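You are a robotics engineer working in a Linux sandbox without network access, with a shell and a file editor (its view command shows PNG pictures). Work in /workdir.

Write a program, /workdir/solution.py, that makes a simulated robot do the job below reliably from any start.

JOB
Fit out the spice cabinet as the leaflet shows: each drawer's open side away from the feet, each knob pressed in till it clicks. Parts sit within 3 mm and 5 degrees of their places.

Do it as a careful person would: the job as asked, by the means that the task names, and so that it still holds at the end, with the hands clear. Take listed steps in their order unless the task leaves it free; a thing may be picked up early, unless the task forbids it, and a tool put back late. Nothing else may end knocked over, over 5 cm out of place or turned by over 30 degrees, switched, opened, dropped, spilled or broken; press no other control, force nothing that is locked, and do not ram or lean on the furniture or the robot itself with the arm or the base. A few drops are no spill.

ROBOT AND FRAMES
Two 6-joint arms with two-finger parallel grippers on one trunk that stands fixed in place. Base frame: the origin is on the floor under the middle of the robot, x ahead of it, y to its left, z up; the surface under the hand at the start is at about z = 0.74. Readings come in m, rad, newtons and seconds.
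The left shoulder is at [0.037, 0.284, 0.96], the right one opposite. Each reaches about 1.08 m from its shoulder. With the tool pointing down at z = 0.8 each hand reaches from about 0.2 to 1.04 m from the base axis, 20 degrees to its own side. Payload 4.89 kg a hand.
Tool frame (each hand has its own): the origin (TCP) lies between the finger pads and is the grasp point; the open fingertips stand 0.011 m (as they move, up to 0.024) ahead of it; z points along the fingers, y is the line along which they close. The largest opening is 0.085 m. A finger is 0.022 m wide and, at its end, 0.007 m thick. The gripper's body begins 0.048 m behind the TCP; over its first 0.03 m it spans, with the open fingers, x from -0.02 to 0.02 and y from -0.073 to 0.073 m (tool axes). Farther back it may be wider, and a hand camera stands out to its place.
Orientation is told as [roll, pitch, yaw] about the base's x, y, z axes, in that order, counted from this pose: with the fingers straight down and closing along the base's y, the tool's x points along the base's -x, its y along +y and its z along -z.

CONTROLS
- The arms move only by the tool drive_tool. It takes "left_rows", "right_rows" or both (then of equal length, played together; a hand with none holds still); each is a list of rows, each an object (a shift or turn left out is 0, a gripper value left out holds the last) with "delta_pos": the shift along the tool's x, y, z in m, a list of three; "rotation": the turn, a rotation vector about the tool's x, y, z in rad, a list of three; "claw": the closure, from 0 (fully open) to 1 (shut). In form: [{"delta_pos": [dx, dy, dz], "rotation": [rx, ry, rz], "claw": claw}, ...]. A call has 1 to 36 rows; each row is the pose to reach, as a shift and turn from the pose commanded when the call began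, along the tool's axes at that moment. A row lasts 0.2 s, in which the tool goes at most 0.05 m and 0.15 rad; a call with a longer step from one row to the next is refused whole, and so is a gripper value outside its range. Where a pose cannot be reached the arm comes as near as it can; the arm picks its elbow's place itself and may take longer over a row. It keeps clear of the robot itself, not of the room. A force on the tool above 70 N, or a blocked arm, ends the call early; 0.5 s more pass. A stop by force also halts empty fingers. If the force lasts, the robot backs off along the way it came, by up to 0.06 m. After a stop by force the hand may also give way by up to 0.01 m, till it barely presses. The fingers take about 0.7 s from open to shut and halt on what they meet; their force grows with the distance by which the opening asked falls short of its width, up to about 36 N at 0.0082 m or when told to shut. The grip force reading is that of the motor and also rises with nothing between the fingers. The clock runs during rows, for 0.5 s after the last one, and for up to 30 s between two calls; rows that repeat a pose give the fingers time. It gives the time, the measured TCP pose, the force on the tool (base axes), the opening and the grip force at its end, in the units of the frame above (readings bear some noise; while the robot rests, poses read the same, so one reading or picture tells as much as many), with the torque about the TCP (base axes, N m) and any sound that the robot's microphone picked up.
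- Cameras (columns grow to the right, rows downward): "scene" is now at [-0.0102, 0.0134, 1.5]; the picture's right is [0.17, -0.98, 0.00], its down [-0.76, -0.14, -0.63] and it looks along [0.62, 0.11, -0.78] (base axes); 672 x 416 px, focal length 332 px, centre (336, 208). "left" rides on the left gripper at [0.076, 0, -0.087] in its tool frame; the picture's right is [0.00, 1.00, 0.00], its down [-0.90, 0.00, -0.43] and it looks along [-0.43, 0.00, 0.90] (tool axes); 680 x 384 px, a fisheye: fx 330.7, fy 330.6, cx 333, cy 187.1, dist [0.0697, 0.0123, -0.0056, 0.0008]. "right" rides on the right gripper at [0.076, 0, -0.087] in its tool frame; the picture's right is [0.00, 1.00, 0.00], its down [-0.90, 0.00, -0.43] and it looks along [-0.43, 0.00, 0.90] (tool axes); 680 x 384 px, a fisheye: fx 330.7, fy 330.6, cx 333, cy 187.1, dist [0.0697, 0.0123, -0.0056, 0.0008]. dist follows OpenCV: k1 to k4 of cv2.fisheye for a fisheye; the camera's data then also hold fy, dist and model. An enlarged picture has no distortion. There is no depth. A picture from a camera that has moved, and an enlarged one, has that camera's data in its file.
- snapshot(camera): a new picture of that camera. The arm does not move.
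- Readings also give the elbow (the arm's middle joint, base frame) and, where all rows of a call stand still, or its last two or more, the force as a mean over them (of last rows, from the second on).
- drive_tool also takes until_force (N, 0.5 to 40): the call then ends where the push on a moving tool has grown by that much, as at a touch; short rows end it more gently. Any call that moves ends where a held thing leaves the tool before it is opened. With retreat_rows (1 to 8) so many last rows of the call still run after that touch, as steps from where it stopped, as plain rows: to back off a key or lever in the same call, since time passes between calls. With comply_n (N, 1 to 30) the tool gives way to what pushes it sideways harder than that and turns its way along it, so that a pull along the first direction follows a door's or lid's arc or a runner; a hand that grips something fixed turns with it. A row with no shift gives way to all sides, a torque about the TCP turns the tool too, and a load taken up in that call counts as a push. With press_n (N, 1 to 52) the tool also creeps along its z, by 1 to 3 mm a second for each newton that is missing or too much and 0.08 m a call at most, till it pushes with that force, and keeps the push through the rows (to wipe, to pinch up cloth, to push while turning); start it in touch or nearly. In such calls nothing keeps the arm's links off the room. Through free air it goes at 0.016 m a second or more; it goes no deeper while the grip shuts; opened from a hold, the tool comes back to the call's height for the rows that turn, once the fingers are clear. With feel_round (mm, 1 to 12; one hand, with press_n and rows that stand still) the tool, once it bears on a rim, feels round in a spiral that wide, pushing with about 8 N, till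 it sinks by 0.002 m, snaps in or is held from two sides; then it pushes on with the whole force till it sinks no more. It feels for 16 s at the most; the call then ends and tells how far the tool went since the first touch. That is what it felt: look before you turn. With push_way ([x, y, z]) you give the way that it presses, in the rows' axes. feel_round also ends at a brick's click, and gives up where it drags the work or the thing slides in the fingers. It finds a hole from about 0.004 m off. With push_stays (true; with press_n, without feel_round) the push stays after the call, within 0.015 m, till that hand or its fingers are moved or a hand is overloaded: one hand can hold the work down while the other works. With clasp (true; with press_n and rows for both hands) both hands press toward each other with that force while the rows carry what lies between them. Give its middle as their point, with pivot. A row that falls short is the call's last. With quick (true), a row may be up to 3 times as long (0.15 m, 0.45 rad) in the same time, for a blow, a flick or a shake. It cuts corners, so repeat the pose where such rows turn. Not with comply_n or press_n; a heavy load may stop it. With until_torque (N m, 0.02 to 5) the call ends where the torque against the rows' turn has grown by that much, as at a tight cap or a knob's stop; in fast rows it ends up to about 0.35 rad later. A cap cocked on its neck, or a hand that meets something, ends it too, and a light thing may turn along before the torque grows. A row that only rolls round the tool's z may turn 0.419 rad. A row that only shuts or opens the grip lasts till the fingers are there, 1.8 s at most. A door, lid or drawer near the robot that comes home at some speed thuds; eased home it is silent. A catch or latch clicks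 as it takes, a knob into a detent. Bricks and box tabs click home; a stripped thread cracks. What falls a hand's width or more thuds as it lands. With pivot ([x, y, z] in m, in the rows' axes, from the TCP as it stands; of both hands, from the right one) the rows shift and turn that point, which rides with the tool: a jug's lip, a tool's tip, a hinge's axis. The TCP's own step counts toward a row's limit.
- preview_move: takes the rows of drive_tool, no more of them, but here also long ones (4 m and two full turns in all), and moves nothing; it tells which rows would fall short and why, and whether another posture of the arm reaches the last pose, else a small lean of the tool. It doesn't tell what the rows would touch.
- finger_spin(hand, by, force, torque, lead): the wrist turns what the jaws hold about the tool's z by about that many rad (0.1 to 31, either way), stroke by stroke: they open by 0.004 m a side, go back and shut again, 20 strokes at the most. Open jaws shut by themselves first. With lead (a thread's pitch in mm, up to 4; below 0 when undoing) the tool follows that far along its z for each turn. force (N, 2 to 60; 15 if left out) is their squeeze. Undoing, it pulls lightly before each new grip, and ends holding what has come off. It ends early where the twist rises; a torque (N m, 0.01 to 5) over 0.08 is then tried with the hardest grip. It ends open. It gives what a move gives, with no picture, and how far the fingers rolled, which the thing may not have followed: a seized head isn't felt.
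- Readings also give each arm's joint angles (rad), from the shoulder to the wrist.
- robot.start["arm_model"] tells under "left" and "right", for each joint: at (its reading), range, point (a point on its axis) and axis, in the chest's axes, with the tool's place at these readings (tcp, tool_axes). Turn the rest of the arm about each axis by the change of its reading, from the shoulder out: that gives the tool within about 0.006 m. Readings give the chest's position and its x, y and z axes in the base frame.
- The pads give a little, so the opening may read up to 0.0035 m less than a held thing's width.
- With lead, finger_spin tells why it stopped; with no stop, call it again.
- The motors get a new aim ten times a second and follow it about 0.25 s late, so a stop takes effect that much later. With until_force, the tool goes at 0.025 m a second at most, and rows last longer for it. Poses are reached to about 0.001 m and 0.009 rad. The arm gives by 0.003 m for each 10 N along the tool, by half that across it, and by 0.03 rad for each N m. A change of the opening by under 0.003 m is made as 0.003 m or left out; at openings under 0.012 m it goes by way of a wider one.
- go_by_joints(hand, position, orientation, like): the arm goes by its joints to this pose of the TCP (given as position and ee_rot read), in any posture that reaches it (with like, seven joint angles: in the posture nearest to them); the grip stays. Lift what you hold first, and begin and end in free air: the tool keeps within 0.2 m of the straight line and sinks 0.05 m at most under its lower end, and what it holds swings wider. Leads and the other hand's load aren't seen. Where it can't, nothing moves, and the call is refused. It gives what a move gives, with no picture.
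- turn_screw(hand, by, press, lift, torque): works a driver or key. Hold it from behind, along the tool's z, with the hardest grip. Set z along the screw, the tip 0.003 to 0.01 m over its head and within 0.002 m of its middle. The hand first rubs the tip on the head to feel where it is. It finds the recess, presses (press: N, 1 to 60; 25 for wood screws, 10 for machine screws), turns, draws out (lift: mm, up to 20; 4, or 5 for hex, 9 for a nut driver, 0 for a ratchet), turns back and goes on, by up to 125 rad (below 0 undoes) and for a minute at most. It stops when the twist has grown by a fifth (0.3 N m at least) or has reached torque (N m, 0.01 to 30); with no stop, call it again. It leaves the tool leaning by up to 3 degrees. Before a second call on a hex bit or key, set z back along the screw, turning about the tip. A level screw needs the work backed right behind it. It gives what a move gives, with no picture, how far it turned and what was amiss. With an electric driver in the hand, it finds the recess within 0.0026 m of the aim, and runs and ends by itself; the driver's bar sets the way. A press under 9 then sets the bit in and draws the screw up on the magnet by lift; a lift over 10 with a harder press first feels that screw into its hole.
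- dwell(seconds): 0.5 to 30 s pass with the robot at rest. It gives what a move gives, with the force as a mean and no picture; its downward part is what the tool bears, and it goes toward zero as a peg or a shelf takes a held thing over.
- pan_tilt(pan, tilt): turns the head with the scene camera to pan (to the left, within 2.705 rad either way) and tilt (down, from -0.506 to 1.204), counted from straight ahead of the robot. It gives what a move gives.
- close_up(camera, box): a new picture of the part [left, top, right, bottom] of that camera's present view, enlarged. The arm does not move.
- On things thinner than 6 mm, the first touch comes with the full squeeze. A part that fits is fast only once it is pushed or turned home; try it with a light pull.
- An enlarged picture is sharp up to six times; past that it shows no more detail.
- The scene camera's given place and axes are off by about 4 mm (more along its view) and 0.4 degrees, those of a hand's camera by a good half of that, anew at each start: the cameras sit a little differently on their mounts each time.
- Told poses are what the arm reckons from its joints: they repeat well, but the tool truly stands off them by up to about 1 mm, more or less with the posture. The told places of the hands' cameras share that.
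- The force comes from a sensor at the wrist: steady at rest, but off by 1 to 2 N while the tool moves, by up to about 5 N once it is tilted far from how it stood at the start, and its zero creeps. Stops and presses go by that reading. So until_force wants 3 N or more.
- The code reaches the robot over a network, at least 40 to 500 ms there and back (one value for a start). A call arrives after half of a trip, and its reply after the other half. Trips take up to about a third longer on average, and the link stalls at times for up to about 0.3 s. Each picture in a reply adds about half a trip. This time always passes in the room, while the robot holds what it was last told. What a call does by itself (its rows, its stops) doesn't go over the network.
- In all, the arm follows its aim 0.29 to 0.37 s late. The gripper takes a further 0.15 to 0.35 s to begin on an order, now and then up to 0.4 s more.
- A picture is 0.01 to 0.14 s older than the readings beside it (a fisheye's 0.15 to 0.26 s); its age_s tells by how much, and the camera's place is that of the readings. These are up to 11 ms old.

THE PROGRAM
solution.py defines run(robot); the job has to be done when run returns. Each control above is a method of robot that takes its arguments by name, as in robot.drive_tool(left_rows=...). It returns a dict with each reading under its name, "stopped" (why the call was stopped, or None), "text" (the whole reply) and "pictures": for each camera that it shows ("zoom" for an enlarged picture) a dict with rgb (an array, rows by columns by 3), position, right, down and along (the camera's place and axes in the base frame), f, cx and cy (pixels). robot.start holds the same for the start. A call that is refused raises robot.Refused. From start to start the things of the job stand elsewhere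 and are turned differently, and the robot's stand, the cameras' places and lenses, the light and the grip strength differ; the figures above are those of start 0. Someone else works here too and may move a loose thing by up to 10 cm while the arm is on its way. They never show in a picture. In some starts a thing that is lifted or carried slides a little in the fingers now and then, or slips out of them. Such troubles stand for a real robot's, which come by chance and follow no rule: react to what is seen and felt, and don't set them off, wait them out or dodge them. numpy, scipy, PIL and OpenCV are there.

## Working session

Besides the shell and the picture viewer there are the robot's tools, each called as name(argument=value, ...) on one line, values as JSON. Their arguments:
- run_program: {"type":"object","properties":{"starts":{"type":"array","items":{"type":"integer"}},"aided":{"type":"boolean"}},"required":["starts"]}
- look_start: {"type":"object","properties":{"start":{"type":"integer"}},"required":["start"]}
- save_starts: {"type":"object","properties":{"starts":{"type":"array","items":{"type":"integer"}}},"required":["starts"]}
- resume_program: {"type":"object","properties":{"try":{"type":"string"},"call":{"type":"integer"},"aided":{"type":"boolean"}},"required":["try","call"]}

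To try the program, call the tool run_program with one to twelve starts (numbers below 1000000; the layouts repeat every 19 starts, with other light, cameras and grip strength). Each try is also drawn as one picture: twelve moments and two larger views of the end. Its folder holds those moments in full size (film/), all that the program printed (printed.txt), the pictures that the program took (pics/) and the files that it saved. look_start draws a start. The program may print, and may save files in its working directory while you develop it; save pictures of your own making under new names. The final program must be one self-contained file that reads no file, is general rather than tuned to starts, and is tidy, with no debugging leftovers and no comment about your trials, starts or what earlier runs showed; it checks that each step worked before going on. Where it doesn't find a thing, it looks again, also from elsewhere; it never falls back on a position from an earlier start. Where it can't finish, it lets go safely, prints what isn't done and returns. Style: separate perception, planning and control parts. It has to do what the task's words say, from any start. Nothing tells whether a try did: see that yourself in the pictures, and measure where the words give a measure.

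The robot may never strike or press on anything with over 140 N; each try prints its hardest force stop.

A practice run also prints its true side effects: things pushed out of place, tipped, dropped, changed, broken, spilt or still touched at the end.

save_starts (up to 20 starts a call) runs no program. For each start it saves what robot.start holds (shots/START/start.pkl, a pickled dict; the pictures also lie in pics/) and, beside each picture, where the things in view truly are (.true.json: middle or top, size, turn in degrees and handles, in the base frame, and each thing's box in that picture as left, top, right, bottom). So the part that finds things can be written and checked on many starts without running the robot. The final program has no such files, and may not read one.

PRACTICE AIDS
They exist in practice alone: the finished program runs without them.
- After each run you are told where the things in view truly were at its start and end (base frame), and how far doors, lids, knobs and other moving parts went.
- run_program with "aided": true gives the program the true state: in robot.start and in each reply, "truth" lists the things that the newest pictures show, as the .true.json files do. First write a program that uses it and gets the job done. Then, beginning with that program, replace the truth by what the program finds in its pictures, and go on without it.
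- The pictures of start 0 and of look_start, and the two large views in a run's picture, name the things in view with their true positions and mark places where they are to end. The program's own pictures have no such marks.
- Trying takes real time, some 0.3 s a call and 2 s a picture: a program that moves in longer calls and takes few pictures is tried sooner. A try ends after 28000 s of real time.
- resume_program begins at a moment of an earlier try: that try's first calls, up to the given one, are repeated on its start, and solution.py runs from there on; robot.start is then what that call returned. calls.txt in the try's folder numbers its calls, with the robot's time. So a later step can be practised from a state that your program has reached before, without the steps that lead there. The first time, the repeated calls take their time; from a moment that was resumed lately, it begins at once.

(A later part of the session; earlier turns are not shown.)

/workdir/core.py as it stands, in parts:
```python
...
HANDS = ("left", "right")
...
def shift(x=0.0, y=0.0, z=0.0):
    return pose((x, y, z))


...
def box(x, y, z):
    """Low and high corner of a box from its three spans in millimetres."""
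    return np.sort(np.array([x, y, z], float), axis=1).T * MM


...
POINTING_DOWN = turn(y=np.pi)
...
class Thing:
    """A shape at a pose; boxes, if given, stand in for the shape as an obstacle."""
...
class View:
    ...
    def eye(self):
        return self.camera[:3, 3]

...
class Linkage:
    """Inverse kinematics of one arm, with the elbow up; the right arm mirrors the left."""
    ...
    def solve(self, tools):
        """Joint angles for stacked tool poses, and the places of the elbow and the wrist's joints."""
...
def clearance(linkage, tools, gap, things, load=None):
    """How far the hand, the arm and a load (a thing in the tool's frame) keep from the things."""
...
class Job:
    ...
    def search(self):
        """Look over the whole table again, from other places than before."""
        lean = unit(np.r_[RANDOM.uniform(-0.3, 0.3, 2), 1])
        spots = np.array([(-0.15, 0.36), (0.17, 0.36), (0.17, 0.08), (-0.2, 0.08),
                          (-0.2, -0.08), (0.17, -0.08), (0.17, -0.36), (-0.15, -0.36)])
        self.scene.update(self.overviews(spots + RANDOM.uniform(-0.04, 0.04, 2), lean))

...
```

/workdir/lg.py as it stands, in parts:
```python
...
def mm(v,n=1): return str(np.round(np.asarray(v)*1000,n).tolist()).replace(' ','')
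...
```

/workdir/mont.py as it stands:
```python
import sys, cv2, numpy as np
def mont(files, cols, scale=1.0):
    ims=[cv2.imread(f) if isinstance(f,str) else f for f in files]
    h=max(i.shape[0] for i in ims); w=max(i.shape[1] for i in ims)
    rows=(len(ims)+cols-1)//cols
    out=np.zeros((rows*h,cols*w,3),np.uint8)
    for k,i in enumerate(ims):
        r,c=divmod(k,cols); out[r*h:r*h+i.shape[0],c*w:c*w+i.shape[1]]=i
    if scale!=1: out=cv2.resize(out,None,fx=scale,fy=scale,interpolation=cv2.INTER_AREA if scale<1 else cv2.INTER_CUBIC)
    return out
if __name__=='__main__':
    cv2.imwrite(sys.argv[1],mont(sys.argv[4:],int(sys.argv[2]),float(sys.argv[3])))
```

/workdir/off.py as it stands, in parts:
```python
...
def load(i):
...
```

```bash
cd /workdir && cat > t_self.py <<'EOF'
from lg import *
import re
D=pickle.load(open('runs/014_start1/prev.pkl','rb'))
st=pickle.load(open('runs/012_start1/state299.pkl','rb'))['start']
Ls={h:Linkage(h,st) for h in HANDS}
ok=[];bad=[]
for h,L,r in D:
    a,j=Ls[h].solve(L); m=Ls[h].mirror[1,1]; j=j*[1,m,1]
    f=re.search(r'\(row (\d+): ([^;]*);',r['text'])
    n=int(f.group(1))-1 if f else len(L)
    ok+=[(a[k],j[k],L[k,:3,3]*[1,m,1]) for k in range(n)]
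    if f: bad.append((f.group(2)[-16:] if 'joint' not in f.group(2) else f.group(2)[:7],h,a[n],j[n],L[n,:3,3]*[1,m,1],a[n-1]))
for w,h,a,j,p,a0 in sorted(bad,key=lambda b:b[0]):
    if 'joint' in w: print(w,h[0],np.round(a0,2),np.round(a,2)) if np.random.rand()<0.3 else 0
    else: print(w,h[0],np.round(a,2),mm(j[0],0),mm(j[1],0),mm(j[3],0),mm(p,0))
pickle.dump((ok,bad),open('tmp/self.pkl','wb'))
EOF
python t_self.py | sed 's/\.0\([],]\)/\1/g'
```

```text
et the other arm l [ 1.02  0.65  1.35  2.18  1.45 -2.17] [195,200,1298] [382,-103,1133] [319,-257,1151] [316,-308,914]
et the other arm l [1.11 0.64 1.23 1.67 1.65 2.88] [174,192,1300] [341,-144,1185] [265,-291,1165] [261,-241,929]
et the other arm l [ 1.2   0.45  1.67  2.43  2.39 -0.27] [126,249,1344] [248,-63,1140] [157,-200,1170] [340,-183,1013]
et the other arm l [ 1.17  0.52  1.67  2.78  1.97 -1.43] [142,227,1330] [266,-68,1104] [175,-197,1160] [309,-275,974]
et the other arm l [1.15 0.63 0.87 0.68 2.02 1.1 ] [161,192,1305] [318,-165,1336] [224,-282,1263] [256,-96,1113]
et the other arm l [1.13 0.92 1.   1.21 2.3  1.18] [204,115,1219] [361,-219,1087] [272,-345,1023] [368,-171,884]
et the other arm l [0.89 0.64 1.23 1.9  0.61 0.97] [219,222,1301] [454,-69,1183] [412,-231,1186] [260,-358,1047]
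et the other arm l [1.14 0.8  1.39 2.43 2.52 1.85] [186,143,1256] [318,-148,1029] [237,-292,1053] [430,-241,917]
et the other arm l [ 1.15  0.68  1.68  2.97  1.84 -0.72] [168,175,1290] [280,-77,1012] [190,-206,1070] [303,-304,879]
et the other arm l [ 1.1   1.03  1.03  2.28  1.44 -1.65] [227,96,1179] [385,-212,996] [311,-360,1017] [307,-420,783]
et the other arm l [ 1.14  0.43  1.32  1.71  2.   -0.87] [135,258,1346] [296,-92,1277] [217,-239,1273] [305,-188,1053]
et the other arm l [1.12 0.99 1.09 1.93 2.31 1.03] [215,101,1194] [364,-207,1002] [287,-355,987] [422,-259,811]
et the other arm l [1.2  0.62 1.32 2.16 2.06 0.11] [151,189,1305] [285,-151,1162] [196,-291,1183] [318,-292,974]
et the other arm l [1.14 0.52 1.6  1.81 2.37 2.11] [147,229,1329] [286,-76,1125] [204,-218,1095] [341,-100,935]
et the other arm l [1.14 0.65 0.93 1.69 1.73 1.58] [167,185,1298] [331,-171,1292] [250,-317,1302] [295,-323,1065]
et the other arm r [ 1.14  0.25  1.69  2.14  2.25 -0.12] [104,326,1372] [258,-6,1232] [178,-151,1252] [332,-122,1068]
et the other arm r [1.15 0.5  1.04 0.87 2.14 2.54] [143,232,1332] [302,-126,1342] [211,-251,1280] [278,-82,1120]
et the other arm r [ 1.17  0.46  1.49  2.07  2.18 -1.55] [134,245,1340] [276,-90,1195] [191,-234,1207] [329,-202,1011]
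et the other arm r [ 1.2   0.74  0.94  1.69  1.9  -1.11] [164,154,1275] [305,-209,1236] [217,-351,1238] [292,-326,1009]
et the other arm r [ 1.07  0.18  1.65  1.94  2.16 -1.79] [97,353,1378] [279,21,1276] [209,-130,1287] [337,-85,1087]
et the other arm r [1.14 0.7  1.42 2.09 2.09 0.45] [175,172,1286] [316,-130,1080] [236,-278,1078] [342,-222,867]
et the other arm r [1.17 0.65 1.19 1.92 1.86 2.38] [159,183,1299] [305,-166,1197] [220,-309,1205] [291,-300,974]
et the other arm r [1.01 0.53 1.74 2.69 1.49 1.91] [176,237,1326] [336,-17,1073] [271,-166,1114] [308,-259,893]
et the other arm r [1.12 0.35 1.86 2.32 1.73 2.39] [125,287,1359] [262,6,1123] [185,-142,1133] [230,-147,895]
et the other arm r [1.04 0.4  1.75 2.97 1.27 1.91] [143,279,1352] [310,-5,1140] [229,-132,1214] [253,-315,1057]
et the other arm r [1.08 0.13 1.63 1.84 2.31 1.69] [86,371,1381] [268,32,1307] [197,-119,1315] [347,-55,1136]
et the other arm r [1.13 0.93 1.03 2.02 1.72 2.12] [204,112,1214] [358,-217,1067] [279,-365,1074] [317,-364,835]
et the other arm r [ 1.13  0.79  1.31  2.02  2.26 -1.87] [189,147,1259] [334,-159,1061] [256,-307,1053] [388,-227,866]
joint 3 l [ 0.84  0.85  1.12  2.81  1.48 -2.15] [ 0.86  0.9   1.06  2.83  1.49 -2.26]
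joint 6 l [ 0.56 -0.07  2.17  2.21  2.15 -2.57] [ 0.57 -0.08  2.19  2.22  2.17 -2.69]
joint 6 l [ 0.88  0.4   1.18  1.36  1.18 -2.24] [ 0.9   0.42  1.15  1.35  1.16 -2.35]
joint 6 l [-0.75 -0.45  2.27  1.72  1.57  2.37] [-0.81 -0.45  2.27  1.71  1.58  2.45]
joint 6 r [ 0.72  0.41  1.8   2.2   1.56 -2.39] [ 0.73  0.42  1.8   2.21  1.56 -2.51]
joint 6 r [-0.41 -0.3   2.16  1.96  1.66  2.62] [-0.46 -0.31  2.17  1.96  1.66  2.71]
joint 6 r [-0.51 -0.09  2.37  2.82  1.45  2.54] [-0.56 -0.08  2.38  2.86  1.42  2.63]
the robot's body l [-1.28 -0.68  2.6   1.57  1.12  0.86] [-17,165,1291] [90,518,1157] [245,569,1123] [325,466,918]
the robot's body l [0.97 0.46 1.94 2.13 1.47 2.22] [168,264,1340] [317,48,1050] [262,-107,1022] [204,-67,791]
the robot's body l [ 0.76  0.86  2.33  4.12  1.91 -1.42] [292,197,1238] [278,211,846] [229,72,926] [416,4,788]
the robot's body l [-1.   -0.66  2.74  1.69  1.    0.51] [-80,201,1296] [104,489,1104] [266,495,1065] [334,358,877]
the robot's body l [ 1.02  0.63  2.2   3.4   1.41 -0.92] [191,207,1304] [255,103,931] [185,-39,986] [220,-170,786]
the robot's body l [-0.88 -0.68  2.75  1.87  0.96 -0.46] [-110,215,1291] [110,480,1104] [275,470,1084] [356,351,889]
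the robot's body l [-1.24 -0.71  2.41  1.13  1.21 -2.17] [-29,157,1282] [96,526,1233] [250,562,1179] [290,419,988]
the robot's body l [0.63 0.96 2.61 4.45 1.56 1.74] [341,215,1205] [210,310,848] [182,165,925] [331,52,771]
the robot's body l [-0.98 -0.58  2.38  0.88  1.36 -1.54] [-71,227,1315] [143,543,1227] [288,518,1147] [225,333,1004]
the robot's body r [-1.45  0.05  2.67  2.26  1.59  0.05] [63,441,1385] [82,599,1026] [225,672,981] [207,564,765]
the robot's body r [-0.65 -0.63  2.58  1.65  1.32  1.42] [-139,267,1303] [150,489,1158] [307,441,1129] [289,352,905]
the robot's body r [-0.89 -0.92  2.52  1.63  1.49 -1.39] [-151,157,1219] [94,463,1206] [261,457,1208] [279,449,967]
the robot's body r [-0.84 -0.42  2.28  1.01  1.53  0.86] [-55,291,1349] [195,572,1236] [339,532,1161] [226,389,1001]
the robot's body r [-0.27  0.84  2.79  4.5   2.23 -1.44] [365,504,1244] [187,455,898] [285,343,974] [387,524,850]
the robot's body r [-0.91 -0.91  2.7   1.72  1.52  0.79] [-147,155,1220] [88,456,1135] [255,453,1128] [255,431,887]
the robot's body r [-0.73 -0.57  2.11  0.94  1.63  2.57] [-111,268,1319] [182,529,1331] [333,483,1274] [221,403,1075]
the robot's body r [-0.56 -0.24  2.38  1.23  1.37 -1.97] [-24,367,1373] [254,542,1160] [377,461,1081] [244,319,937]
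the robot's body r [0.9  0.18 2.79 3.14 2.45 2.8 ] [108,359,1378] [149,309,991] [106,148,1008] [268,245,856]
the robot's body r [-0.7  -0.91  2.44  1.58  1.25 -0.93] [-196,204,1222] [104,457,1236] [266,418,1240] [323,366,1011]
```

```bash
cd /workdir && cat >> t_self.py <<'EOF'
print('----')
for h,L,r in D:
    if 'joint' in r['text']:
        a,j=Ls[h].solve(L); f=re.search(r'\(row (\d+): ([^;]*); ([^;]*)',r['text']); n=int(f.group(1))-1
        print(h[0],len(L),n,f.group(2)[:7],f.group(3)[9:],np.round(a[n],2),'last',np.round(a[-1],2),'first a5 %.2f'%a[0,5])
A=np.array([o[0] for o in ok]); print(len(A),A.min(0),A.max(0))
EOF
python t_self.py | sed -n '/----/,$p'
```

```text
----
l 30 25 joint 6 0.003 m and 0.593 rad [ 0.53  0.7   1.99  3.21  0.98 -2.46] last [ 0.57  0.86  1.94  3.45  0.93 -2.89] first a5 0.24
l 25 24 joint 6 0.002 m and 0.716 rad [-0.44  0.06  2.02  1.34  1.04  2.51] last [-0.44  0.06  2.02  1.34  1.04  2.51] first a5 0.43
l 24 23 joint 6 0.001 m and 0.227 rad [ 0.27 -0.02  2.45  1.99  1.27 -3.01] last [ 0.27 -0.02  2.45  1.99  1.27 -3.01] first a5 0.21
l 24 23 joint 6 0.001 m and 0.436 rad [ 0.57 -0.08  2.19  2.22  2.17 -2.69] last [ 0.57 -0.08  2.19  2.22  2.17 -2.69] first a5 0.22
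l 26 23 joint 3 0.016 m and 4.276 rad [ 0.86  0.9   1.06  2.83  1.49 -2.26] last [ 0.89  1.    0.91  2.86  1.52 -2.47] first a5 0.24
l 24 23 joint 6 0.001 m and 0.384 rad [ 0.41  0.15  2.01  2.18  1.61 -2.84] last [ 0.41  0.15  2.01  2.18  1.61 -2.84] first a5 0.21
l 24 22 joint 6 0.002 m and 0.349 rad [ 0.32 -0.07  1.8   1.57  1.71 -2.86] last [ 0.31 -0.09  1.8   1.55  1.72 -3.  ] first a5 0.21
l 27 23 joint 6 0.004 m and 0.855 rad [ 0.95  0.31  1.64  2.15  1.6  -2.32] last [ 1.03  0.35  1.59  2.17  1.62 -2.66] first a5 0.24
l 25 23 joint 6 0.005 m and 0.89 rad [ 0.9   0.42  1.15  1.35  1.16 -2.35] last [ 0.92  0.44  1.12  1.33  1.14 -2.46] first a5 0.23
l 23 22 joint 6 0.003 m and 0.82 rad [ 0.77  0.67  1.72  2.26  1.83 -2.38] last [ 0.77  0.67  1.72  2.26  1.83 -2.38] first a5 0.23
l 24 22 joint 6 0.002 m and 0.489 rad [ 0.46  0.45  1.67  2.1   1.48 -2.73] last [ 0.47  0.46  1.67  2.11  1.48 -2.87] first a5 0.21
l 28 24 joint 6 0.003 m and 0.785 rad [ 0.81  0.93  0.89  1.64  1.25 -2.44] last [ 0.85  1.05  0.69  1.56  1.21 -2.78] first a5 0.24
l 28 26 joint 6 0.004 m and 0.785 rad [-0.81 -0.45  2.27  1.71  1.58  2.45] last [-0.86 -0.45  2.27  1.71  1.58  2.53] first a5 0.43
r 25 23 joint 6 0.003 m and 0.855 rad [ 0.87  0.4   1.88  2.52  1.43 -2.32] last [ 0.89  0.42  1.88  2.55  1.43 -2.43] first a5 0.24
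r 26 24 joint 6 0.003 m and 0.646 rad [ 0.71  0.34  2.17  2.61  1.19 -2.52] last [ 0.73  0.36  2.18  2.65  1.18 -2.64] first a5 0.24
r 26 23 joint 6 0.003 m and 0.82 rad [ 0.78  0.55  1.14  1.72  1.55 -2.39] last [ 0.81  0.59  1.07  1.69  1.55 -2.61] first a5 0.24
r 25 23 joint 6 0.003 m and 0.681 rad [ 0.72  0.29  1.49  1.64  1.53 -2.55] last [ 0.73  0.29  1.47  1.63  1.52 -2.67] first a5 0.23
r 28 26 joint 6 0.003 m and 0.768 rad [ 0.78  0.79  1.3   1.42  2.33 -2.22] last [ 0.79  0.82  1.27  1.37  2.35 -2.31] first a5 0.26
r 25 23 joint 6 0.001 m and 0.384 rad [ 0.41  0.12  1.86  1.7   1.28 -2.86] last [ 0.41  0.12  1.87  1.69  1.27 -2.99] first a5 0.22
r 36 30 joint 6 0.004 m and 0.768 rad [-1.01 -0.66  2.27  1.54  0.9   2.19] last [-1.27 -0.61  2.2   1.25  0.84  2.48] first a5 0.41
r 23 22 joint 6 0.003 m and 0.89 rad [ 0.78  0.62  1.58  1.92  1.6  -2.35] last [ 0.78  0.62  1.58  1.92  1.6  -2.35] first a5 0.23
r 29 23 joint 6 0.003 m and 0.89 rad [ 0.93  0.72  1.33  2.    1.6  -2.33] last [ 1.02  0.87  1.13  1.94  1.59 -2.89] first a5 0.24
r 28 23 joint 6 0.002 m and 0.698 rad [ 0.73  0.42  1.8   2.21  1.56 -2.51] last [ 0.8   0.47  1.78  2.25  1.56 -2.98] first a5 0.23
r 26 24 joint 6 0.003 m and 0.489 rad [-0.46 -0.31  2.17  1.96  1.66  2.71] last [-0.5  -0.32  2.18  1.96  1.65  2.8 ] first a5 0.45
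r 24 23 joint 6 0.003 m and 0.524 rad [-0.56 -0.08  2.38  2.86  1.42  2.63] last [-0.56 -0.08  2.38  2.86  1.42  2.63] first a5 0.45
8119 [-1.63167225 -1.06807817  0.38947108  0.35499663  0.55698268 -3.00687989] [1.201434   1.29217485 2.78184801 4.66632862 2.62035009 3.01411285]
```

```bash
cd /workdir && cat > t_self2.py <<'EOF'
from lg import *
import re
D=pickle.load(open('runs/014_start1/prev.pkl','rb'))
st=pickle.load(open('runs/012_start1/state299.pkl','rb'))['start']
Ls={h:Linkage(h,st) for h in HANDS}
for X,Z in ((150,1080),(170,1080),(190,1050),(200,1020)):
  TR=[Thing(None,np.eye(4),np.array([box((-200,X),(-520,520),(0,Z))]))]; TR[0].shape=None
  miss=[];rej=0;tot=0
  for h,L,r in D:
    a,j=Ls[h].solve(L)
    f=re.search(r'\(row (\d+): ([^;]*);',r['text']); n=int(f.group(1))-1 if f else len(L)
    if f and 'joint' in f.group(2): f=None
    good=(clearance(Ls[h],L,0.085,TR)>0.0)&(a[:,0]<0.88)&(a[:,1]>-0.36)&(a[:,2]<2.58)
    if f and good[n]: miss.append((f.group(2)[-8:],np.round(a[n],2).tolist(),mm(j[n,3],0),mm(L[n,:3,3],0)))
    if not f and L[-1,0,3]>0.3: tot+=1; rej+=not good[-1]
  print(X,Z,len(miss),rej,tot,miss)
print(np.round(Ls['left'].solve((shift(.36,.58,1.12)@POINTING_DOWN)[None])[0],2))
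EOF
python t_self2.py
```

```text
150 1080 1 107 376 [("t's body", [-0.56, -0.24, 2.38, 1.23, 1.37, -1.97], '[377.0,-461.0,1081.0]', '[244.0,-319.0,937.0]')]
170 1080 1 109 376 [("t's body", [-0.56, -0.24, 2.38, 1.23, 1.37, -1.97], '[377.0,-461.0,1081.0]', '[244.0,-319.0,937.0]')]
190 1050 1 111 376 [("t's body", [-0.56, -0.24, 2.38, 1.23, 1.37, -1.97], '[377.0,-461.0,1081.0]', '[244.0,-319.0,937.0]')]
200 1020 0 110 376 []
[[-0.89 -0.44  1.96  1.53  1.57 -0.89]]
```

```bash
cd /workdir && ls && wc -l src/*.py dbg.py && cat src/a_geometry.py src/b_models.py
```

```text
body.py
build.sh
col.py
core.py
dbg.py
dev.py
fit0.py
fit1.py
fit2.py
lg.py
lib0.py
meas1.py
meas2.py
meas3.py
mont.py
off.py
pics
res.sh
runs
shots
solution.py
src
start0
t_cal.py
t_car.py
t_col.py
t_det.py
t_fix.py
t_ik.py
t_k.py
t_k2.py
t_leaf.py
t_meas.py
t_plan.py
t_plan2.py
t_route.py
t_self.py
t_self2.py
tmp
x0.py
x1.py
x2.py
x3.py
x4.py
x5.py
   123 src/a_geometry.py
   316 src/b_models.py
   387 src/c_perception.py
   292 src/d_scene.py
    62 src/e_kinematics.py
   270 src/f_planning.py
   166 src/g_control.py
   300 src/h_job.py
    98 dbg.py
  2014 total
"""Fit out the spice cabinet: shelves, partitions, drawers and knobs, in the leaflet's order.

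The file has five parts: geometry and part models, perception, planning, control, and the job.
Poses are 4 x 4 matrices; lengths are in metres unless they are multiplied by MM.
"""
import itertools

import cv2
import numpy as np
from scipy.spatial.transform import Rotation

# ======================================================================================
# Geometry
# ======================================================================================

MM = 0.001
DEG = np.pi / 180
UP = np.array([0.0, 0.0, 1.0])
HANDS = ("left", "right")


def pose(position=(0, 0, 0), axes=None):
    matrix = np.eye(4)
    matrix[:3, 3] = position
    if axes is not None:
        matrix[:3, :3] = axes
    return matrix


def shift(x=0.0, y=0.0, z=0.0):
    return pose((x, y, z))


def turn(x=0.0, y=0.0, z=0.0):
    """A pose that only turns, by a rotation vector."""
    return pose(axes=Rotation.from_rotvec([x, y, z]).as_matrix())


def inverse(frame):
    return np.linalg.inv(frame)


def apply(frame, points):
    """Points of a frame in its parent's coordinates; frames may be stacked."""
    points = np.asarray(points, float)
    if frame.ndim == 2:
        return points @ frame[:3, :3].T + frame[:3, 3]
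    return points @ np.swapaxes(frame[:, :3, :3], 1, 2) + frame[:, None, :3, 3]


def unit(vectors):
    vectors = np.asarray(vectors, float)
    return vectors / np.maximum(np.linalg.norm(vectors, axis=-1, keepdims=True), 1e-12)


def rotation_vector(axes):
    return Rotation.from_matrix(axes[:3, :3]).as_rotvec()


def nudged(frame, step, about=None):
    """The frame shifted by step[:3] and turned by step[3:] about a point (its origin)."""
    about = frame[:3, 3] if about is None else about
    return pose(about + step[:3]) @ turn(*step[3:]) @ pose(-about) @ frame


def difference(first, second):
    """Distance and angle between two poses."""
    return (np.linalg.norm(first[:3, 3] - second[:3, 3]),
            np.linalg.norm(rotation_vector(first @ inverse(second))))


def heading(frame):
    return np.arctan2(frame[1, 0], frame[0, 0])


def tilt(frame):
    """Angle between a frame's z and the vertical."""
    return np.arccos(np.clip(frame[2, 2], -1, 1))


def swing(start, end):
    """Rotation vector of the shortest turn from one unit vector to another."""
    axis = np.cross(start, end)
    if np.linalg.norm(axis) < 1e-9:
        axis = np.cross(start, np.eye(3)[np.argmin(np.abs(start))])
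    return unit(axis) * np.arccos(np.clip(start @ end, -1, 1))


def frame_along(position, z_axis):
    """Some frame at a position with the given z axis."""
    return pose(position) @ turn(*swing(UP, unit(z_axis)))


def box(x, y, z):
    """Low and high corner of a box from its three spans in millimetres."""
    return np.sort(np.array([x, y, z], float), axis=1).T * MM


def box_corners(corners):
    return np.array(list(itertools.product(*corners.T)))


def box_distance(points, boxes):
    """Signed distance of points from the nearest of some boxes, all in one frame."""
    nearest = np.inf
    for low, high in boxes:
        beyond = np.maximum(low - points, points - high)
        outside = np.sqrt(np.square(np.maximum(beyond, 0)).sum(-1))
        nearest = np.minimum(nearest, outside + np.minimum(beyond.max(-1), 0))
    return nearest


def sight_blocked(eye, points, boxes):
    """Whether a box lies between the eye and each point, all in one frame."""
    ray = points - eye
    ray = np.where(np.abs(ray) < 1e-12, 1e-12, ray)
    blocked = np.zeros(ray.shape[:-1], bool)
    for low, high in boxes:
        first, second = (low - eye) / ray, (high - eye) / ray
        enters = np.minimum(first, second).max(-1)
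        leaves = np.maximum(first, second).min(-1)
        blocked |= (enters < leaves) & (enters < 1) & (leaves > 0)
    return blocked


# ======================================================================================
# Models of the parts and of the hand (sizes in millimetres)
# ======================================================================================

TABLE_HEIGHT = 0.74
MAT_THICKNESS = 9 * MM
CARCASS_DEPTH = 76 * MM
OTHER, RED, WOOD, BLUE, WHITE, GREY, DARK = range(7)


def box_edges(corners, bevel, faces="xXyYzZ"):
    """Edges of a box that border one of the named faces (capitals are the high sides)."""
    edges = []
    for (first, high1), (second, high2) in itertools.combinations(
            itertools.product(range(3), (0, 1)), 2):
        named = ("xX", "yY", "zZ")[first][high1] in faces or ("xX", "yY", "zZ")[second][high2] in faces
        if first == second or not named:
            continue
        ends = corners.copy()
        ends[:, first], ends[:, second] = corners[high1, first], corners[high2, second]
        edges.append((ends[0], ends[1], np.eye(3)[first] * (2 * high1 - 1),
                      np.eye(3)[second] * (2 * high2 - 1), bevel * MM))
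    return edges


def top_outline(corners_xy, height, bevel):
    """Edges of a level face along a path that has the face on its left."""
    points = np.array([(x, y, height) for x, y in corners_xy], float) * MM
    return [(start, end, UP, unit(np.cross(end - start, UP)), bevel * MM)
            for start, end in zip(points, points[1:])]


def notched(start, end, notches, width, depth):
    """Path from start toward end with notches to its left, at offsets from its middle."""
    start, end = np.array(start, float), np.array(end, float)
    along = unit(end - start)
    left = np.array([-along[1], along[0]])
    path = [start]
    for offset in sorted(notches):
        middle = (start + end) / 2 + offset * along
        path += [middle + side * along * width / 2 + deep * left * depth
                 for side, deep in ((-1, 0), (-1, 1), (1, 1), (1, 0))]
    return path


def ring(radius, height, count, outward=1):
    """Short edges round a circle in a level face."""
    angles = np.linspace(0, 2 * np.pi, count + 1)[::outward]
    return top_outline(np.c_[np.cos(angles), np.sin(angles)] * radius, height, 0.0)


class Shape:
    """A rigid thing made of coloured boxes, with the edges that show in a picture."""

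    def __init__(self, name, blocks, edges, spacing, spins=(0,), walls=None):
        self.name = name
        self.boxes = np.array([corners for corners, _ in blocks])
        self.walls = self.boxes if walls is None else np.array(walls)
        self.cores = self.boxes
        self.colour = blocks[0][1]
        self.spins = [turn(z=spin * DEG) for spin in spins]
        self.corners = np.concatenate([box_corners(corners) for corners in self.boxes])
        self.middle = (self.corners.min(0) + self.corners.max(0)) / 2
        self.radius = np.linalg.norm(self.corners - self.middle, axis=1).max()
        self._sample_surface(blocks, spacing * MM)
        self._sample_edges(edges, spacing * MM / 3)

    def _sample_surface(self, blocks, spacing):
        rows = []
        for (corners, colour), axis, high in itertools.product(blocks, range(3), (0, 1)):
            size = corners[1] - corners[0]
            counts = np.maximum(np.round(size / spacing), 1).astype(int)
            counts[axis] = 1
            cells = (np.indices(counts).reshape(3, -1).T + 0.5) / counts
            cells[:, axis] = high
            normal = np.eye(3)[axis] * (2 * high - 1)
            area = np.prod(np.delete(size / counts, axis))
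            rows += [(*point, *normal, area, colour) for point in corners[0] + cells * size
                     if box_distance(point + 0.1 * MM * normal, self.boxes) > 0]
        rows = np.array(rows)
        self.points, self.normals = rows[:, :3], rows[:, 3:6]
        self.areas, self.colours = rows[:, 6], rows[:, 7].astype(int)

    def _sample_edges(self, edges, spacing):
        rows = []
        for start, end, first, second, bevel in edges:
            length = np.linalg.norm(end - start)
            count = max(1, int(round(length / spacing)))
            margin = min(1.5 * MM, 0.3 * length) / length
            for share in margin + (1 - 2 * margin) * (np.arange(count) + 0.5) / count:
                axis_point = start + share * (end - start) - bevel * (first + second)
                rows.append((*axis_point, *unit(end - start), *first, *second, bevel))
        self.edges = np.array(rows)

    def hides(self, eye, points):
        return sight_blocked(eye, points, self.walls)

    def outline(self, eye):
        """Edge points seen from the eye, their directions and how unsharp each one is."""
        centres, directions, first, second, bevel = np.split(self.edges, [3, 6, 9, 12], axis=1)
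        sight = unit(eye - centres)
        faces_seen = ((first * sight).sum(1) > 0).astype(int) + ((second * sight).sum(1) > 0)
        between = unit(first + second)
        grazing = unit(np.cross(directions, sight))
        grazing *= np.sign((grazing * between).sum(1))[:, None]
        crease = (faces_seen == 2)[:, None]
        points = centres + bevel * np.where(crease, between, grazing)
        lifted = centres + bevel * (first + second) + 0.2 * MM * between
        seen = (faces_seen > 0) & ~self.hides(eye, lifted)
        return points[seen], directions[seen], (bevel * np.where(crease, 0.5, 0.1))[seen, 0]


class Knob(Shape):
    """A turned knob; its origin is under the collar and z runs from the peg to the head."""

    PROFILE = np.array([(0, -8), (2, -8), (2.9, -7), (2.9, 0), (7.5, 0), (7.5, 2), (4.9, 5.2),
                        (5.5, 8.2), (10.5, 11.4), (10.5, 19.1), (9.1, 20.2), (5.2, 21.6),
                        (0, 22.1)]) * MM
    GRIP_HEIGHT = 15.3 * MM

    def __init__(self):
        super().__init__("knob", [(box((-10, 10), (-10, 10), (0, 22)), WHITE),
                                  (box((-3, 3), (-3, 3), (-8, 0)), WOOD)], [], 4)
        self.cores = np.array([box((-7.4, 7.4), (-7.4, 7.4), (11.4, 19.1)), box((-5.6, 5.6), (-5.6, 5.6), (0, 2))])
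        steps = np.diff(self.PROFILE, axis=0)
        self.slopes = unit(steps[:, ::-1] * [1, -1])
        self.corners = np.concatenate([self._circle(*vertex, 12) for vertex in self.PROFILE[[1, 4, 8, 9, 11]]])
        rows = []
        for start, step, slope in zip(self.PROFILE, steps, self.slopes):
            bands = int(np.ceil(np.linalg.norm(step) / (3 * MM)))
            for radius, height in start + step * (np.arange(bands)[:, None] + 0.5) / bands:
                count = max(4, int(radius / (0.8 * MM)))
                area = 2 * np.pi * radius * np.linalg.norm(step) / (bands * count)
                rows += [(*point, *normal, area, WHITE if height >= 0 else WOOD) for point, normal
                         in zip(self._circle(radius, height, count), self._circle(*slope, count))]
        rows = np.array(rows)
        self.points, self.normals = rows[:, :3], rows[:, 3:6]
        self.areas, self.colours = rows[:, 6], rows[:, 7].astype(int)

    @staticmethod
    def _circle(radius, height, count, start=0.0):
        angles = start + np.arange(count) * 2 * np.pi / count
        return np.c_[radius * np.cos(angles), radius * np.sin(angles), np.full(count, height)]

    def hides(self, eye, points):
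        heights = self.PROFILE[1:, 1] + np.arange(len(self.PROFILE) - 1) * 1e-9
        marched = points[..., None, :] + (unit(eye - points)[..., None, :]
                                          * np.arange(1, 26, 2)[:, None] * MM)
        allowed = np.interp(marched[..., 2], heights, self.PROFILE[1:, 0], left=0, right=0)
        return (np.hypot(marched[..., 0], marched[..., 1]) < allowed - 0.05 * MM).any(-1)

    def outline(self, eye):
        bearing, distance = np.arctan2(eye[1], eye[0]), np.hypot(eye[0], eye[1])
        points, directions = [], []
        for start, end, (outward, upward) in zip(self.PROFILE, self.PROFILE[1:], self.slopes):
            count = int(np.linalg.norm(end - start) / (0.7 * MM))
            cosine = (start[0] - upward * (eye[2] - start[1]) / max(outward, 1e-6)) / distance
            if abs(cosine) < 1 and count:
                for angle in bearing + np.array([-1, 1]) * np.arccos(cosine):
                    low, high = self._circle(*start, 1, angle), self._circle(*end, 1, angle)
                    points.append(low + (high - low) * (np.arange(count)[:, None] + 1) / (count + 1))
                    directions.append(np.repeat(unit(high - low), count, axis=0))
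        for vertex, before, after in zip(self.PROFILE[1:-1], self.slopes, self.slopes[1:]):
            if before[0] * after[1] - before[1] * after[0] > 0:
                count = int(vertex[0] / (0.2 * MM))
                circle = self._circle(*vertex, count)
                facing = [(self._circle(*slope, count) * (eye - circle)).sum(1) > 0
                          for slope in (before, after)]
                rim = circle[facing[0] != facing[1]]
                points.append(rim)
                directions.append(unit(np.cross(UP, rim)))
        points, directions = np.concatenate(points), np.concatenate(directions)
        seen = ~self.hides(eye, points)
        return points[seen], directions[seen], np.zeros(seen.sum())


def make_carcass():
    """Origin in the middle of the rim; x runs from the feet to the cornice."""
    blocks = [box((-91, 91), (-106, 106), (-76, -70)), box((-91, -79), (-106, 106), (-70, 0)),
              box((79, 91), (-106, 106), (-70, 0)), box((-79, 79), (93, 106), (-70, 0)),
              box((-79, 79), (-106, -93), (-70, 0)), box((91, 105), (-117, 117), (-76, 10)),
              box((-103, -91), (74, 98), (-72, -2)), box((-103, -91), (-98, -74), (-72, -2))]
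    inside = (notched((79, 93), (79, -93), (-32, 32), 6.8, 3)
              + notched((79, -93), (-79, -93), (-28, 28), 10.8, 4) + [(-79, -93)]
              + notched((-79, 93), (79, 93), (-28, 28), 10.8, 4) + [(79, 93)])
    outside = [(90, 106), (-91, 106), (-91, -106), (90, -106)]
    edges = top_outline(inside, 0, 0.5) + top_outline(outside, 0, 0.5)
    walls = [corners - [[0, 0, 0], [0, 0, 0.3 * MM]] for corners in blocks]
    return Shape("carcass", [(corners, RED) for corners in blocks], edges, 14,
                 spins=(0, 90, 180, 270), walls=walls)


def make_shelf(name, toward_cornice, toward_feet):
    """Origin in the middle; x runs through the thickness, toward the cornice."""
    solid = box((-5, 5), (-96.6, 96.6), (-35, 35))
    path = (notched((5, -96.6), (5, 96.6), toward_cornice, 6.8, 3) + [(5, 96.6)]
            + notched((-5, 96.6), (-5, -96.6), toward_feet, 6.8, 3) + [(-5, -96.6), (5, -96.6)])
    edges = top_outline(path, 35, 0.5)
    edges += [edge for edge in box_edges(solid, 0.5, "zyY") if min(edge[0][2], edge[1][2]) < 0]
    for face, grooves in ((1, toward_cornice), (-1, toward_feet)):
        for middle, side in itertools.product(grooves, (-1, 1)):
            ends = np.array([(5 * face, middle + 3.4 * side, z) for z in (-35, 35)]) * MM
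            edges.append((*ends, np.array([face, 0, 0]), np.array([0, -side, 0]), 0.3 * MM))
    return Shape(name, [(solid, RED)], edges, 9, spins=(0, 180),
                 walls=[solid - [[0, 0, 0], [0, 0, 0.3 * MM]]])


def make_partition():
    solid = box((-25.6, 25.6), (-3, 3), (-35, 35))
    return Shape("partition", [(solid, RED)], box_edges(solid, 1.3), 6)


def make_drawer(name, width):
    """Origin at the knob's hole in the front; x points to the open side."""
    half = width / 2
    front = box((-25.4, 25.4), (-half - 1.8, half + 1.8), (-9, 0))
    body = box((-22.4, 22.4), (-half, half), (-77, -9))
    sides = [box((-22.4, 22.4), (side * (half - 4), side * half), (-77, -9)) for side in (-1, 1)]
    back = box((-22.4, 22.4), (-half, half), (-77, -72))
    bottom = box((-22.4, -18.4), (-half, half), (-77, -9))
    edges = box_edges(front, 1.1) + ring(3.4, -0.3, 14, outward=-1)
    for start, end, first, second, _ in box_edges(body, 0):
        if min(start[2], end[2]) < -10 * MM:
            edges.append((start, end, first, second, (0.4 if start[2] != end[2] else 3.0) * MM))
    across, ahead = np.eye(3)[1], np.eye(3)[0]
    for side in (-1, 1):
        ends = np.array([(22.4, side * (half - 4), z) for z in (-72, -9)]) * MM
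        edges.append((*ends, ahead, -side * across, 0.4 * MM))
    edges.append((*np.array([(22.4, side * (half - 4), -72) for side in (-1, 1)]) * MM,
                  ahead, UP, 0.4 * MM))
    return Shape(name, [(front, BLUE), (body, WOOD)], edges, 8 + width / 40,
                 spins=(0, 180, 90, 270) if width < 70 else (0, 180),
                 walls=[front - [[0, 0, 0], [0, 0, 0.5 * MM]], back, bottom] + sides)


def make_slab(name, colour, size, spacing):
    """A plain board with its origin in the middle of its top face."""
    solid = box((-size[0] / 2, size[0] / 2), (-size[1] / 2, size[1] / 2), (-size[2], 0))
    return Shape(name, [(solid, colour)], box_edges(solid, 0.2, "Z"), spacing)


CARCASS = make_carcass()
LOWER_SHELF = make_shelf("one-groove shelf", (0,), ())
UPPER_SHELF = make_shelf("three-groove shelf", (-32, 32), (0,))
PARTITION = make_partition()
SMALL_DRAWER = make_drawer("small drawer", 56.8)
MEDIUM_DRAWER = make_drawer("medium drawer", 88.8)
LONG_DRAWER = make_drawer("long drawer", 184.8)
KNOB = Knob()
MAT = make_slab("mat", GREY, (330, 840, 9), 40)
RACK = make_slab("rack", WOOD, (22, 265, 10), 10)
LEAFLET = make_slab("leaflet", WHITE, (297, 420, 3), 25)
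LEAFLET_ON_STAND = shift(z=5.5 * MM) @ turn(y=-61 * DEG) @ shift(148.5 * MM)
SHELVES = (LOWER_SHELF, UPPER_SHELF)
DRAWERS = (SMALL_DRAWER, MEDIUM_DRAWER, LONG_DRAWER)
KIT = {LOWER_SHELF: 1, UPPER_SHELF: 1, PARTITION: 3, LONG_DRAWER: 1, MEDIUM_DRAWER: 2, SMALL_DRAWER: 3, KNOB: 6}

# The ways in which a part can rest on a level top, the most usual one first.
RESTS = {shape: [np.eye(4), turn(x=np.pi), turn(y=np.pi / 2), turn(y=-np.pi / 2), turn(x=np.pi / 2), turn(x=-np.pi / 2)]
         for shape in KIT}
RESTS[KNOB] = [turn(y=93 * DEG), np.eye(4), turn(y=np.pi)]

# The blocks on the mat that keep a board standing, in that board's frame.
HOLDERS = {shape: Shape("holder", [(box(*spans(side), (-35, -24)), WOOD) for side in (-1, 1)], [], 20)
           for shape, spans in ((LOWER_SHELF, lambda side: ((-13, 13), (side * 65, side * 76))),
                                (UPPER_SHELF, lambda side: ((-13, 13), (side * 65, side * 76))),
                                (PARTITION, lambda side: ((side * 10, side * 22), (-11, 11))))}

# The leaflet's layout, in the carcass's frame.
SHELF_PLACES = [(LOWER_SHELF, shift(-28 * MM, 0, -35 * MM)), (UPPER_SHELF, shift(28 * MM, 0, -35 * MM))]
PARTITION_PLACES = [(PARTITION, shift(x * MM, y * MM, -35 * MM)) for x, y in ((0, 0), (56, -32), (56, 32))]
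DRAWER_PLACES = [(shape, shift(x * MM, y * MM, 9 * MM)) for shape, x, y in (
    (LONG_DRAWER, -56, 0), (SMALL_DRAWER, 56, -64), (SMALL_DRAWER, 56, 64), (SMALL_DRAWER, 56, 0),
    (MEDIUM_DRAWER, 0, -48), (MEDIUM_DRAWER, 0, 48))]

FULL_OPENING = 0.085
POINTING_DOWN = turn(y=np.pi)
CAMERA_ON_TOOL = pose((0.076, 0, -0.087), np.array([(0, 1, 0), (-0.9028, 0, -0.43), (-0.43, 0, 0.9028)]).T)


def fingertip(gap):
    """How far the fingertips stand ahead of the TCP; the fingers swing forward as they shut."""
    return min(0.024, np.sqrt(0.0571 ** 2 - (0.0376 - (FULL_OPENING - gap) / 2) ** 2) - 0.032)


def finger_boxes(gap):
    """Boxes round the pads, fingers and knuckles, in the tool's frame."""
    inner, tip = gap / 2 / MM, fingertip(gap) / MM
    return np.array([box((-wide, wide), (side * (inner + near), side * (inner + far)), (tip - back, tip - front))
                     for side in (-1, 1) for wide, near, far, front, back in (
                         (11.5, 0, 7, 0, 38), (11.5, 0, 14, 5, 45), (20, -2, 33, 40, 62), (20, -20, 50, 58, 110))])


def hand_spheres(gap):
    """Spheres that cover the hand, in the tool's frame: x, y, z, radius, and 1 on the pads."""
    inner, tip = gap / 2 / MM, fingertip(gap) / MM
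    spheres = []
    for side in (-1, 1):
        spheres += [(x, side * (inner + y), tip, 0, 1) for x in (-10.5, -5, 0, 5, 10.5) for y in (0, 6.5)]
        spheres += [(x, side * (inner + 3.3), tip - z, 3.3, 1) for x in (-8.3, 0, 8.3) for z in (3.3, 10, 18, 26, 34)]
        spheres += [(x, side * (inner + 9.5), tip - z, 4.2, 1) for x in (-7.5, 0, 7.5) for z in (10, 18, 27, 36)]
        knuckle = np.array([inner + 25, tip - 50])
        elbow = np.array([55 + 0.25 * inner, -67 - 0.62 * inner])
        joint, root = np.array([inner + 8, tip - 46]), np.array([13, -77])
        for share in (0, 0.33, 0.67, 1):
            y, z = knuckle + share * (elbow - knuckle)
            spheres += [(x, side * y, z, 8.5, 0) for x in (-7, 7)]
        for share in (0, 0.3, 0.6):
            y, z = joint + share * (root - joint)
            spheres += [(x, side * y, z, 7, 0) for x in (-13.5, 0, 13.5)]
        spheres += [(0, side * 12, -69, 21, 0), (0, side * 26, -84, 20, 0)]
        spheres += [(x, side * 9, z, 13, 0) for x, z in ((-49, -89), (-49, -107), (76, -95), (84, -91), (86, -102))]
    spheres += [(0, 0, z, 41, 0) for z in (-118, -145, -172, -200)] + [(50, 0, -115, 12, 0), (65, 0, -108, 12, 0)]
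    return np.array(spheres) * [MM, MM, MM, MM, 1]
```

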